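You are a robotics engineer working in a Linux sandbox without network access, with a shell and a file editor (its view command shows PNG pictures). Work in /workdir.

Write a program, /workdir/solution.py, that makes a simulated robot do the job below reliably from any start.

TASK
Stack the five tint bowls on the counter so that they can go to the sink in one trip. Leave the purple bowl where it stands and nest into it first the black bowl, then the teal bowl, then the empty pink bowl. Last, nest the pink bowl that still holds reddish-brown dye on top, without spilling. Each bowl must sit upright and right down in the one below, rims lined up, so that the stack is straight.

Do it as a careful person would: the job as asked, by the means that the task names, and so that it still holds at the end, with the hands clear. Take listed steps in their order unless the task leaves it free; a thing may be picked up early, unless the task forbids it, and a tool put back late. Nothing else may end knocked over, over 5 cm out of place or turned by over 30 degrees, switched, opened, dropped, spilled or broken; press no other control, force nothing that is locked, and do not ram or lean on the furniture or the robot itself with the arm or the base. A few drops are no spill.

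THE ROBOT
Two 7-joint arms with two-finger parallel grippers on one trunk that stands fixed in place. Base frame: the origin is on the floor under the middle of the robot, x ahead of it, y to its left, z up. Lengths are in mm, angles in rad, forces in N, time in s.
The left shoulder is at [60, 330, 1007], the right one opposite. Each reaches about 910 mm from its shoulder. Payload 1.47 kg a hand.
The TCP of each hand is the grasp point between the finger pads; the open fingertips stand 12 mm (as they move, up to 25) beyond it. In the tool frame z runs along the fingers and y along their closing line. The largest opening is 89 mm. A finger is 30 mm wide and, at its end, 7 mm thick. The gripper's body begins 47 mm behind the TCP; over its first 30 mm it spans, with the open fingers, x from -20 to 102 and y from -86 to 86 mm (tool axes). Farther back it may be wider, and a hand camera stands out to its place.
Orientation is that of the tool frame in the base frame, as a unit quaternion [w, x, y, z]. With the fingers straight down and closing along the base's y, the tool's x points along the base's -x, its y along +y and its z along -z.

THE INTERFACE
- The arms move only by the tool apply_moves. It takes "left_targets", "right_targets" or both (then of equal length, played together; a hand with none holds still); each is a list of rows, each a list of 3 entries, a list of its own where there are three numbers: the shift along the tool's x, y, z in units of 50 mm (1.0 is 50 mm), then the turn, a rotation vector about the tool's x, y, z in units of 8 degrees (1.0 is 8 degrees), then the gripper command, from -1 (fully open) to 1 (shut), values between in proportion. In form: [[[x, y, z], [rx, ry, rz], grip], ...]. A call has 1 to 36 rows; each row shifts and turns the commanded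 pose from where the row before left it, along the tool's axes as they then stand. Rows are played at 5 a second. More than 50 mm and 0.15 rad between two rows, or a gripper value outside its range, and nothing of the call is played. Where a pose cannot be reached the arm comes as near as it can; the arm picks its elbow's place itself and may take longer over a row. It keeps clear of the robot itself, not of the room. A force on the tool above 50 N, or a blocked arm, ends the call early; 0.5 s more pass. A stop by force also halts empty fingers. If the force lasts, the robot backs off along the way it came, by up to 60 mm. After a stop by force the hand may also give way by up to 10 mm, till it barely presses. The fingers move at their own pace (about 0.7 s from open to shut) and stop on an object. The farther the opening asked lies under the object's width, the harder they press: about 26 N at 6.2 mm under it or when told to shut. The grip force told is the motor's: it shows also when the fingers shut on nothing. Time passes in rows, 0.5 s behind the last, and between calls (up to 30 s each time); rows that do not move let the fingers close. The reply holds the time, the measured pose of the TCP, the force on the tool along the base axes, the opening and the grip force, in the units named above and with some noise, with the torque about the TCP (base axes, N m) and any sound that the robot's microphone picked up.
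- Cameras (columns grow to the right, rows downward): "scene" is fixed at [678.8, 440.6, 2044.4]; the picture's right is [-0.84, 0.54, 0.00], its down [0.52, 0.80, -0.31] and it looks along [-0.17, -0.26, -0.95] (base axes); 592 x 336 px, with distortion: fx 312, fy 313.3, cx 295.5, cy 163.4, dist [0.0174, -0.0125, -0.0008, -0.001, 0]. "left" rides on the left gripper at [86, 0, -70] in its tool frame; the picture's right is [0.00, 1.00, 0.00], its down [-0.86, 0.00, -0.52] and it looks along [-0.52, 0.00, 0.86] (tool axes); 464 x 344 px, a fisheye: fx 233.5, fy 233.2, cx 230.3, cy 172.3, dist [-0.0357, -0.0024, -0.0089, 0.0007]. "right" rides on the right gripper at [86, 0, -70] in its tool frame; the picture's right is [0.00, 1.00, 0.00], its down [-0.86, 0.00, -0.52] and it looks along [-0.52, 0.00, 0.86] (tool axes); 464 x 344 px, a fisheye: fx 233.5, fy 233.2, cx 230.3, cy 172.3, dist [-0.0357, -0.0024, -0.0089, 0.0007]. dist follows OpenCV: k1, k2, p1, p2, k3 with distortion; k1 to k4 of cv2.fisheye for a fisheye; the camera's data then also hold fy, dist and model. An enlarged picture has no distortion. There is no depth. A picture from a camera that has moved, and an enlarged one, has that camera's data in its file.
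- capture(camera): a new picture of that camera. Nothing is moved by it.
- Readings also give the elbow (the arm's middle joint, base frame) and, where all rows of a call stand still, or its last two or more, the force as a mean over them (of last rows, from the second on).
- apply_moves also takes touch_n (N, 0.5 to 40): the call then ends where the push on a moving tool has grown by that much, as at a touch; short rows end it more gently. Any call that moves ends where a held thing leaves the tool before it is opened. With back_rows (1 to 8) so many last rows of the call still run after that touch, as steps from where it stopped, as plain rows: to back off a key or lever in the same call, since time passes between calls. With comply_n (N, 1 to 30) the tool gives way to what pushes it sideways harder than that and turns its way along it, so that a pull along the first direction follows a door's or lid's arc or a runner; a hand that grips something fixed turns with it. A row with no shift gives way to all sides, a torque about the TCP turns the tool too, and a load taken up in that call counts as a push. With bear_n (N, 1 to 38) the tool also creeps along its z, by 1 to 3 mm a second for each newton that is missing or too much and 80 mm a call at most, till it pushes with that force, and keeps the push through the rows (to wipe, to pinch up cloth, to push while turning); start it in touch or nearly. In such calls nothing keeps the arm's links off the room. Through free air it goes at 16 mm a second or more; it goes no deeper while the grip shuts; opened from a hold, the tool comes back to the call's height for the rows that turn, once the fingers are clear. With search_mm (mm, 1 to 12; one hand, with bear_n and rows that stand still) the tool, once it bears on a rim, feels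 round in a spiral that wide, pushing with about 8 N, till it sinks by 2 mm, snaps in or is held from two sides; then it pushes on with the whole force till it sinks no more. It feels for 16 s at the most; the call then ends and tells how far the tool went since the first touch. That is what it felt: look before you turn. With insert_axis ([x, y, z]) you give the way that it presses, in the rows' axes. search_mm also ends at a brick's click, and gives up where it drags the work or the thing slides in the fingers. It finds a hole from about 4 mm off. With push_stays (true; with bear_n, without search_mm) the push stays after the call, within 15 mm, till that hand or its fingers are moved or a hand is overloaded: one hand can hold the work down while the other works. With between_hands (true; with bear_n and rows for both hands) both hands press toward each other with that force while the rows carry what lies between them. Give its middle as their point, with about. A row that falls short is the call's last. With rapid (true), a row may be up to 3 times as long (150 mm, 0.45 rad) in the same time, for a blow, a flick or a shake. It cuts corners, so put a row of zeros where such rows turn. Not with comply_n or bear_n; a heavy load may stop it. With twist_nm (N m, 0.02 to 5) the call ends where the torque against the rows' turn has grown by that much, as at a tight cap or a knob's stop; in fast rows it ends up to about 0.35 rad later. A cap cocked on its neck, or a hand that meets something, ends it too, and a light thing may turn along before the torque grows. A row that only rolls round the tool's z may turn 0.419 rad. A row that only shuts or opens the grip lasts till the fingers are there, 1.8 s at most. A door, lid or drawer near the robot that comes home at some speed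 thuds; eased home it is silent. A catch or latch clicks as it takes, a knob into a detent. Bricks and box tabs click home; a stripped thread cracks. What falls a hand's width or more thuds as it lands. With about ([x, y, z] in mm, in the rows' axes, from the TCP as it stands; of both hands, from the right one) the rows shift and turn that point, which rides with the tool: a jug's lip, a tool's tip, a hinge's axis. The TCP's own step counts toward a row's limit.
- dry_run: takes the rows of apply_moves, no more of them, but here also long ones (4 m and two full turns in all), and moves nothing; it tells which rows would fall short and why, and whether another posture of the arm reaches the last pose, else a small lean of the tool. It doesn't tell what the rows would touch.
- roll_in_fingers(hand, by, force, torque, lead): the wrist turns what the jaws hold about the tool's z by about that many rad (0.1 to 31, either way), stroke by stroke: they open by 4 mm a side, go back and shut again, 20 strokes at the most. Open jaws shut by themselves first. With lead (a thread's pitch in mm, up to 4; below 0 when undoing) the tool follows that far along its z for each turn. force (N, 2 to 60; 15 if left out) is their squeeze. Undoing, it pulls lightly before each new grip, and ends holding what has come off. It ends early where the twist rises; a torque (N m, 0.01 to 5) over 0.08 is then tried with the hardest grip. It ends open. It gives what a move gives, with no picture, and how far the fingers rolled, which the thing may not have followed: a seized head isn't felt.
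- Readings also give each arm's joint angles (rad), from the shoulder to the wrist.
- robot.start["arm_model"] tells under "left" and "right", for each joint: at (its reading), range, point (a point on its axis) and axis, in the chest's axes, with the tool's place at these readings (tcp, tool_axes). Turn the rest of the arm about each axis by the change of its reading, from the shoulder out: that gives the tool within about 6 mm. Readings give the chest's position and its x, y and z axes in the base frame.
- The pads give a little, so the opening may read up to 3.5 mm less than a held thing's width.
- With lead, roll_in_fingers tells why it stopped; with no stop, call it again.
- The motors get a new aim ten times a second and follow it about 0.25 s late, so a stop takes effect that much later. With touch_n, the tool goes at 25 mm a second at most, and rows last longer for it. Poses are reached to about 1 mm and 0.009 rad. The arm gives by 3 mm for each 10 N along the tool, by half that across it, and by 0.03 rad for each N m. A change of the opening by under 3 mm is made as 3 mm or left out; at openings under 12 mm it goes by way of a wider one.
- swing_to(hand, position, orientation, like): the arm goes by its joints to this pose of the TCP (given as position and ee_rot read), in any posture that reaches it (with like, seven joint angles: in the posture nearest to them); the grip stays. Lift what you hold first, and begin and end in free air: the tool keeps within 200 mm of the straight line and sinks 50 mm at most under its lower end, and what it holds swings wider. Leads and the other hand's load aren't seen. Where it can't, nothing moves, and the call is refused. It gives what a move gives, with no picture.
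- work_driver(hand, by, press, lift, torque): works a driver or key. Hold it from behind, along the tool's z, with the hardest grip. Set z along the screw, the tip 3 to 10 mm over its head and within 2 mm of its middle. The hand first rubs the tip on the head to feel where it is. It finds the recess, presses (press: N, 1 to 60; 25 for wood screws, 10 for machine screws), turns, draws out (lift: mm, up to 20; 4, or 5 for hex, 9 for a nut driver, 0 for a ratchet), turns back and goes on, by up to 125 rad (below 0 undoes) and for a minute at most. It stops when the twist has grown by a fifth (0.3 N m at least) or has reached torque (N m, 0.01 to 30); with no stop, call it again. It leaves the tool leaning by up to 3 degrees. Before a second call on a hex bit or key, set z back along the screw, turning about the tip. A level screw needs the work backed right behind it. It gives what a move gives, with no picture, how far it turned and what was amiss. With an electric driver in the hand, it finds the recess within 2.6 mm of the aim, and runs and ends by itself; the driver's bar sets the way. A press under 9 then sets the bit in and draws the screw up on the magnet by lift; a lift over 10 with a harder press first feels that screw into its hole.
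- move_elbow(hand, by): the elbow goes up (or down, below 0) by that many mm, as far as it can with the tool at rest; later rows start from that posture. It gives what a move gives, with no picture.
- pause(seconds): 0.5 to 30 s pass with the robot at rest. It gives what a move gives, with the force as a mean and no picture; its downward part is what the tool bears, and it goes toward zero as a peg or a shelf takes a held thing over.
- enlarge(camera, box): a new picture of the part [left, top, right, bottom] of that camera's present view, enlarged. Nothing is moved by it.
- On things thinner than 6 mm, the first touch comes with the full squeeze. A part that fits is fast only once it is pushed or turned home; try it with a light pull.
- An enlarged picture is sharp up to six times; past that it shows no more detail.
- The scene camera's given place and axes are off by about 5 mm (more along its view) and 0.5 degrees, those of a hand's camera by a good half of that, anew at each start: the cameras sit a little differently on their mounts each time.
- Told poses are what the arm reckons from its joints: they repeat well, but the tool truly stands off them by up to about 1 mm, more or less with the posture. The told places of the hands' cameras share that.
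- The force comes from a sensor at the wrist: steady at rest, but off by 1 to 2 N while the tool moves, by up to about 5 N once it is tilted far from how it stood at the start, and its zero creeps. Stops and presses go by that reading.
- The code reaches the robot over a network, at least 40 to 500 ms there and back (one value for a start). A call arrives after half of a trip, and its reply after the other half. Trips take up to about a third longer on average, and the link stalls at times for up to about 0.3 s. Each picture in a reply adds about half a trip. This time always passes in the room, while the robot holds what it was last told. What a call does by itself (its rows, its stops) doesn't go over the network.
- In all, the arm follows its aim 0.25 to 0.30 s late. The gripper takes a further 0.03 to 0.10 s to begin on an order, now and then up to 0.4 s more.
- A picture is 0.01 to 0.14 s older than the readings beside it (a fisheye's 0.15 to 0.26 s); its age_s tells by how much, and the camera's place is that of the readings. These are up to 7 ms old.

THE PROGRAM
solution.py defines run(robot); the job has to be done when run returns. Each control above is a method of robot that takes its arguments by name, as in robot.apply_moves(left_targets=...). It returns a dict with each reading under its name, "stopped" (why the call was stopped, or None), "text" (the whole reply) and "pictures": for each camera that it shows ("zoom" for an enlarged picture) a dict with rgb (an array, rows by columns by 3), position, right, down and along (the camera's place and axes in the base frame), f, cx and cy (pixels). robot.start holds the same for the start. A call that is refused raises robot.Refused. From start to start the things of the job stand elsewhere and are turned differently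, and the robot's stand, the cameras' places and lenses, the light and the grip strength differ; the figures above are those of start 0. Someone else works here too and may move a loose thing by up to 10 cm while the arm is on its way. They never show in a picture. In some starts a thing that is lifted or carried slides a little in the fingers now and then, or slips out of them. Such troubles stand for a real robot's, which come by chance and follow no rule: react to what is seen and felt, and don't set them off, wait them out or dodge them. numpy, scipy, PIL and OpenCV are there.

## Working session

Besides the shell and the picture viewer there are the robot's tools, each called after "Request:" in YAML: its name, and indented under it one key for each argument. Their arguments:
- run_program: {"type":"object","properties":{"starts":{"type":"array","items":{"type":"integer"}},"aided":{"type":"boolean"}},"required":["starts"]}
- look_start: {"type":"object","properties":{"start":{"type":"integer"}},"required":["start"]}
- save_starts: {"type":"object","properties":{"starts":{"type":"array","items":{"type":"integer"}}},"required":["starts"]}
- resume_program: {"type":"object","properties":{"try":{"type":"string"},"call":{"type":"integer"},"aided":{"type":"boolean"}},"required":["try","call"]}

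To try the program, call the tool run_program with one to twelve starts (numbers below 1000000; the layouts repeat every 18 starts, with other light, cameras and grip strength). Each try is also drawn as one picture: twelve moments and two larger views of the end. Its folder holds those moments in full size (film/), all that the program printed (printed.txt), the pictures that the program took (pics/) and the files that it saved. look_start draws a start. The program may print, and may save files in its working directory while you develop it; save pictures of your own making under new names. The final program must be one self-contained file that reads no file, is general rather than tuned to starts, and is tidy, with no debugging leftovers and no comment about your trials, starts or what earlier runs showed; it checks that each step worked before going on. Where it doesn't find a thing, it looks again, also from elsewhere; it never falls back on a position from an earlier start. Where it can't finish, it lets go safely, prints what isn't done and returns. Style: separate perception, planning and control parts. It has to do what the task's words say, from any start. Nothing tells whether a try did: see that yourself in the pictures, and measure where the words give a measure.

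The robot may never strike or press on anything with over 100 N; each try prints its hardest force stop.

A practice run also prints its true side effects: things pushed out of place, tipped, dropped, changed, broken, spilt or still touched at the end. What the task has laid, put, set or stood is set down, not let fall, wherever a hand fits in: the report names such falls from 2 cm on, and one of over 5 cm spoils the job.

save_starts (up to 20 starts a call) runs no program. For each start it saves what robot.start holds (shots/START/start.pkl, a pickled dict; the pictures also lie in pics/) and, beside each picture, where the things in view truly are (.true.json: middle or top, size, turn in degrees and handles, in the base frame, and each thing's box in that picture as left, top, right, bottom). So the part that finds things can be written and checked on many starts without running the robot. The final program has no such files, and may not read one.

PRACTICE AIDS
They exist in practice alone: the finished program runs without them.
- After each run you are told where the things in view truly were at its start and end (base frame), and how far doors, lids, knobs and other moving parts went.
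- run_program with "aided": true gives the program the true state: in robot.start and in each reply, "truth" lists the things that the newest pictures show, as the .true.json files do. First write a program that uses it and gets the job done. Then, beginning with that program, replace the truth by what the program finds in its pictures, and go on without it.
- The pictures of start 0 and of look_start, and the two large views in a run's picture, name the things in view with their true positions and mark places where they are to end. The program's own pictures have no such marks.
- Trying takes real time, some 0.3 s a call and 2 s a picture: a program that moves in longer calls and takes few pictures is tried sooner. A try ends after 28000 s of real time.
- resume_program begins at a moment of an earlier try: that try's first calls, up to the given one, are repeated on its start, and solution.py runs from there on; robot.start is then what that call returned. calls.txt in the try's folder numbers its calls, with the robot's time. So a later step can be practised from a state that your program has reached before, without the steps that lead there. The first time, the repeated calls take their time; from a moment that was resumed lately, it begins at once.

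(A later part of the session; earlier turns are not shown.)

View /workdir/runs/021_start1025/film.png

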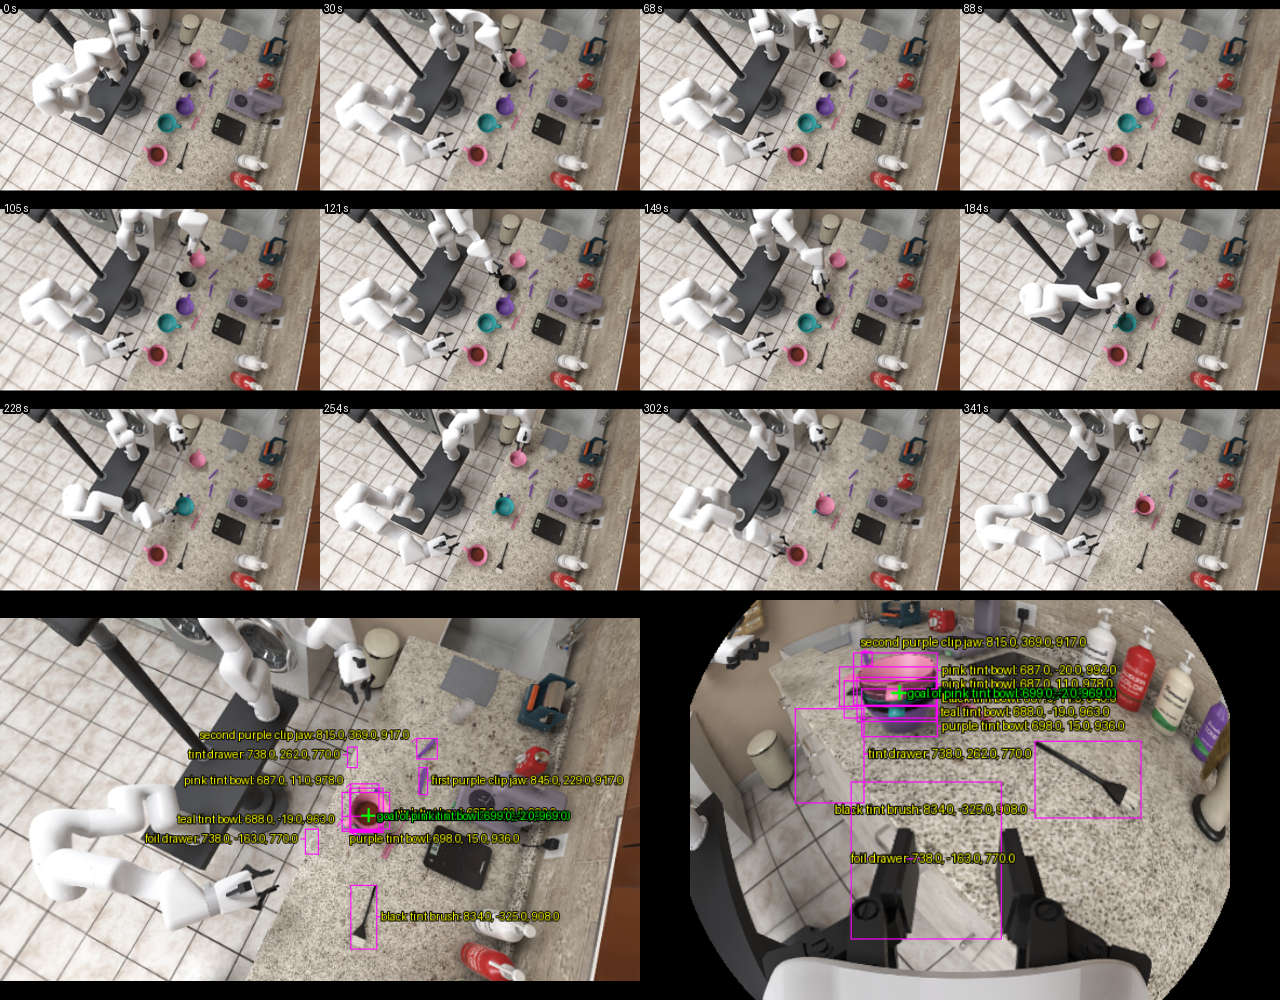

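```bash
cd /workdir && for d in runs/020_start10* runs/021_start10*; do echo "== $d: $(cat $d/printed.txt | tr '\n' '|')"; done; ls runs/021_start1025 runs/021_start1025/film; head -5 runs/021_start1025/calls.txt
```

```text
== runs/020_start1008: The five bowls are stacked.|
== runs/020_start1009: The five bowls are stacked.|
== runs/020_start1010: The five bowls are stacked.|
== runs/020_start1011: The five bowls are stacked.|
== runs/020_start1012: The five bowls are stacked.|
== runs/020_start1013: The five bowls are stacked.|
== runs/020_start1014: The five bowls are stacked.|
== runs/020_start1015: Trying again: the teal bowl has swung down in the fingers.|The five bowls are stacked.|
== runs/020_start1016: The five bowls are stacked.|
== runs/021_start1017: The five bowls are stacked.|
== runs/021_start1018: The five bowls are stacked.|
== runs/021_start1019: The five bowls are stacked.|
== runs/021_start1020: The five bowls are stacked.|
== runs/021_start1021: The five bowls are stacked.|
== runs/021_start1022: The five bowls are stacked.|
== runs/021_start1023: The five bowls are stacked.|
== runs/021_start1024: The five bowls are stacked.|
== runs/021_start1025: The five bowls are stacked.|
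runs/021_start1025:
calls.txt
film
film.png
pics
printed.txt
solution.py

runs/021_start1025/film:
00_0s.png
01_30s.png
02_68s.png
03_88s.png
04_105s.png
05_121s.png
06_149s.png
07_184s.png
08_228s.png
09_254s.png
10_302s.png
11_341s.png
1 2.6 s apply_moves
2 6.2 s apply_moves
3 11.4 s apply_moves
4 16.4 s apply_moves
5 23.4 s apply_moves
```

```bash
cd /workdir && ls runs/021_start1025/pics | tail -8 && python3 - <<'E'
import glob
from PIL import Image, ImageDraw
tiles=[]
for s in range(1016,1026):
    d=glob.glob(f'runs/02[01]_start{s}')[0]
    ps=sorted(p for p in glob.glob(d+'/pics/*.png') if 'right' in p or 'left' in p or 'zoom' in p)
    im=Image.open(ps[-1]).convert('RGB').resize((464,344))
    ImageDraw.Draw(im).text((5,5),f'{s} {ps[-1].split("/")[-1]}',fill=(255,255,0))
    tiles.append(im)
W=Image.new('RGB',(464*4,344*3))
for i,t in enumerate(tiles): W.paste(t,((i%4)*464,(i//4)*344))
W.save('dev/last_ten_ends.png')
E
```

```text
267_left.json
267_left.png
271_right.json
271_right.png
274_right.json
274_right.png
277_right.json
277_right.png
```

View /workdir/dev/last_ten_ends.png

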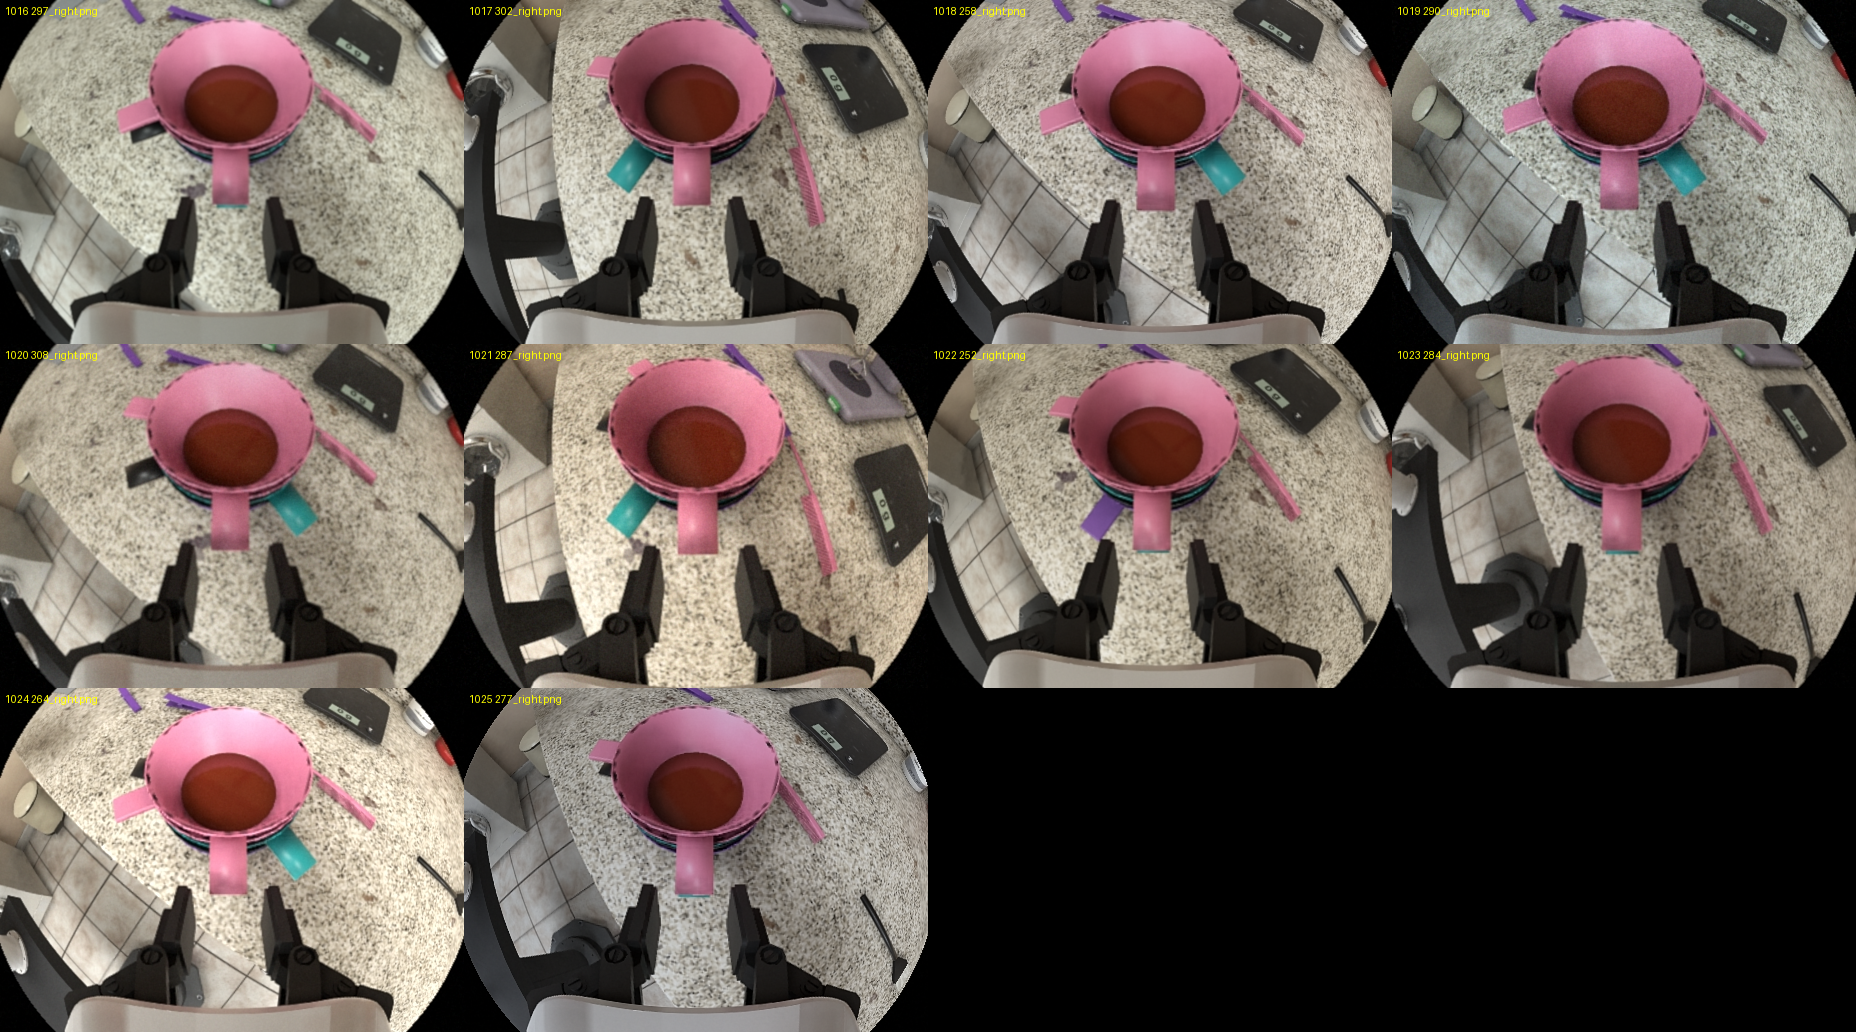

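```bash
cd /workdir && python3 - <<'E'
import glob
from PIL import Image, ImageDraw
tiles=[]
for s in (1016,1020,1022):
    d=glob.glob(f'runs/02[01]_start{s}')[0]
    fs=sorted(glob.glob(d+'/film/*.png'))
    for f in (fs[0],fs[-1]):
        im=Image.open(f).convert('RGB'); w,h=im.size
        im=im.crop((int(w*.35),int(h*.15),int(w*.8),int(h*.95))).resize((600,600),Image.LANCZOS)
        ImageDraw.Draw(im).text((5,5),f'{s} {f.split("/")[-1]}',fill=(255,0,0))
        tiles.append(im)
W=Image.new('RGB',(1800,1200))
for i,t in enumerate(tiles): W.paste(t,((i//2)*600,(i%2)*600))
W.save('dev/spots.png')
E
cmp solution.py runs/021_start1025/solution.py && echo same; grep -nE '#' solution.py | head -120; grep -nE 'open\(|truth|pickle|dbg|np\.load|imread|imwrite' solution.py
```

```text
same
16:# ======================================================================
17:# Geometry
18:# ======================================================================
24:# A bowl's frame: origin in the middle of its foot, x along the handle, z up its axis.
34:# The wall has ten facets: a bowl sits deepest with its facets on those of the one below.
148:# ======================================================================
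149:# Perception
150:# ======================================================================
152:# The bowls from the bottom of the stack up, with their colours.
154:# Hue in degrees, and the saturation from which a pixel counts as that colour.
156:# Against a light counter a dark colour ends so many pixels inside the true outline.
166:# How far each kind of pose may be off its guess: three shifts, three turns.
602:        # A view from the side tells little of how far away a bowl is.
687:# ======================================================================
688:# Planning
689:# ======================================================================
705:# Over other bowls, a carried one goes no farther than this between two looks.
707:# It may sag in the fingers by this much meanwhile.
709:# One that has swung right down hangs at this angle.
978:# ======================================================================
979:# Control
980:# ======================================================================
1120:    # ------------------------------------------------------------------ looking
1193:    # ------------------------------------------------------------------ handling
1364:    # ------------------------------------------------------------------ the job
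```

View /workdir/dev/spots.png

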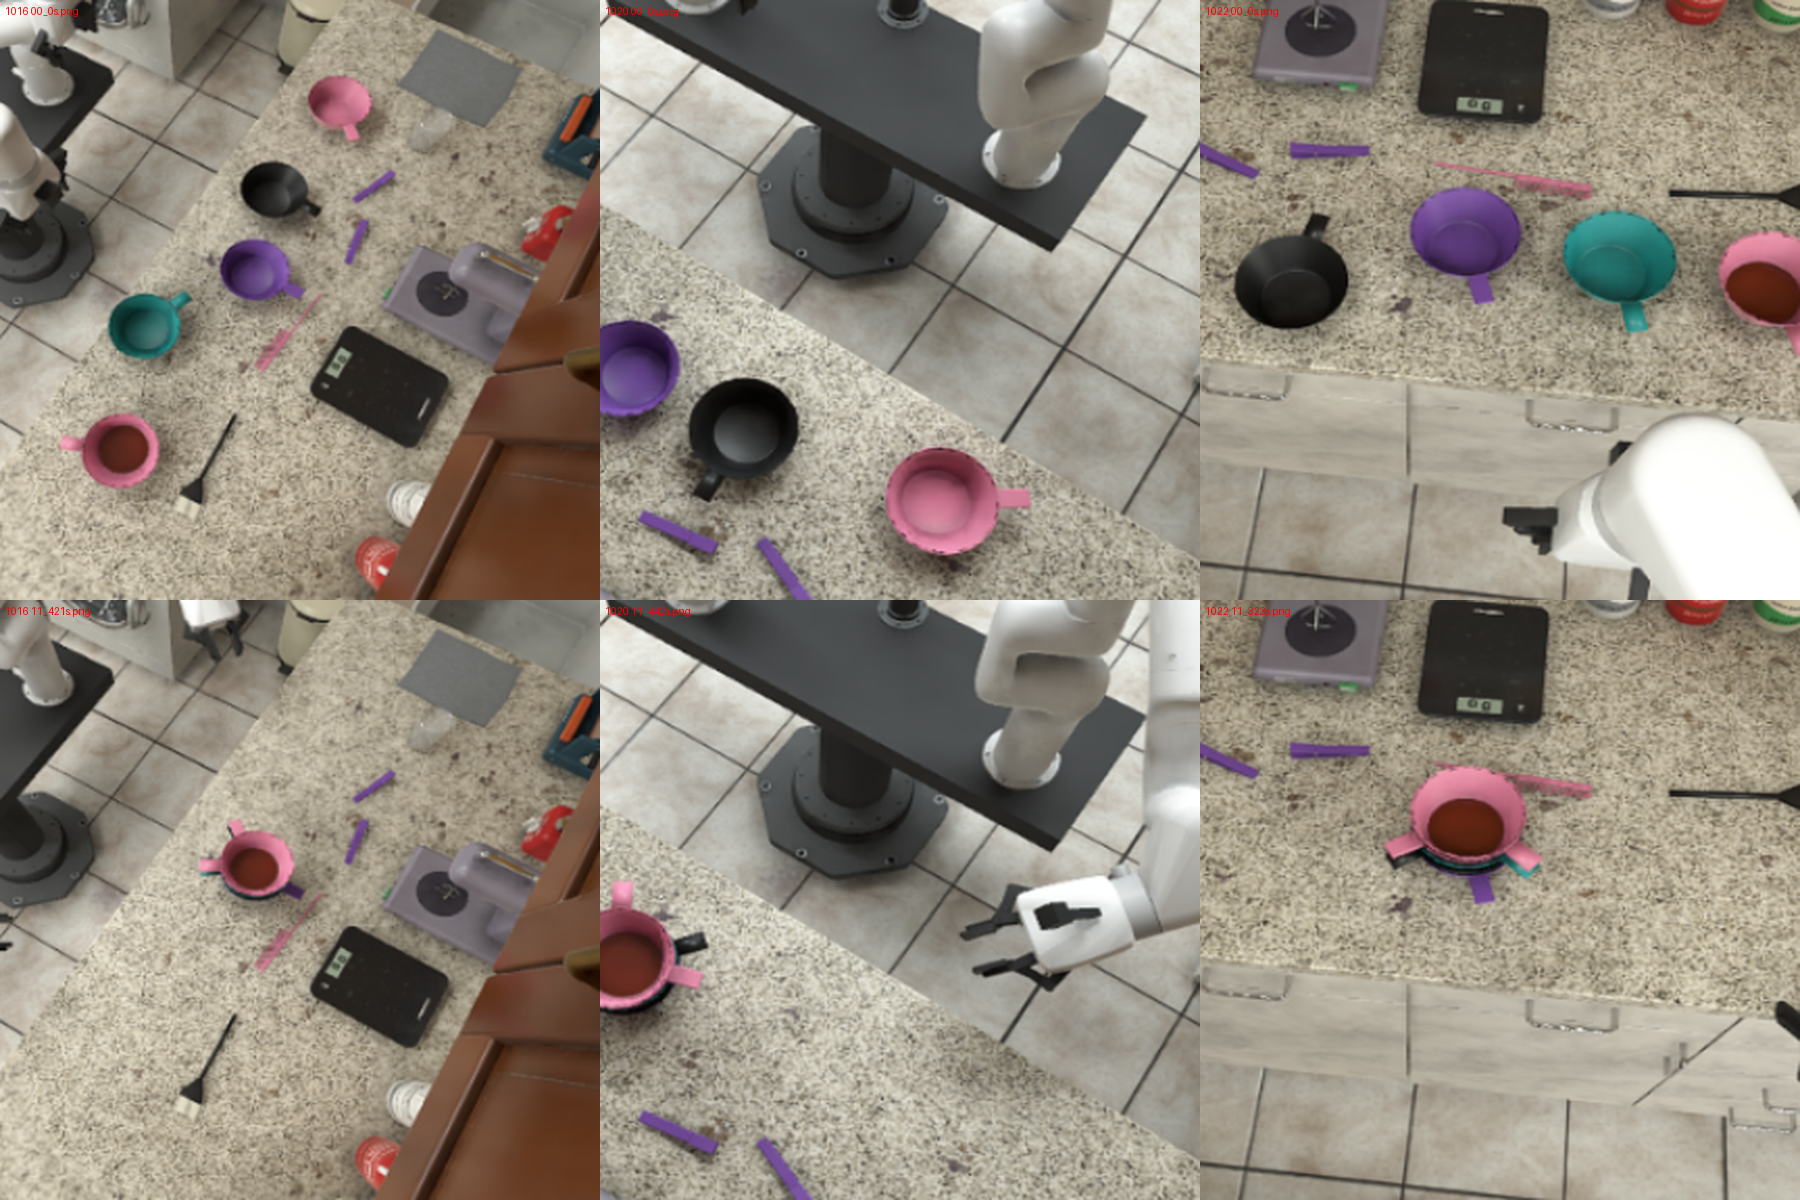

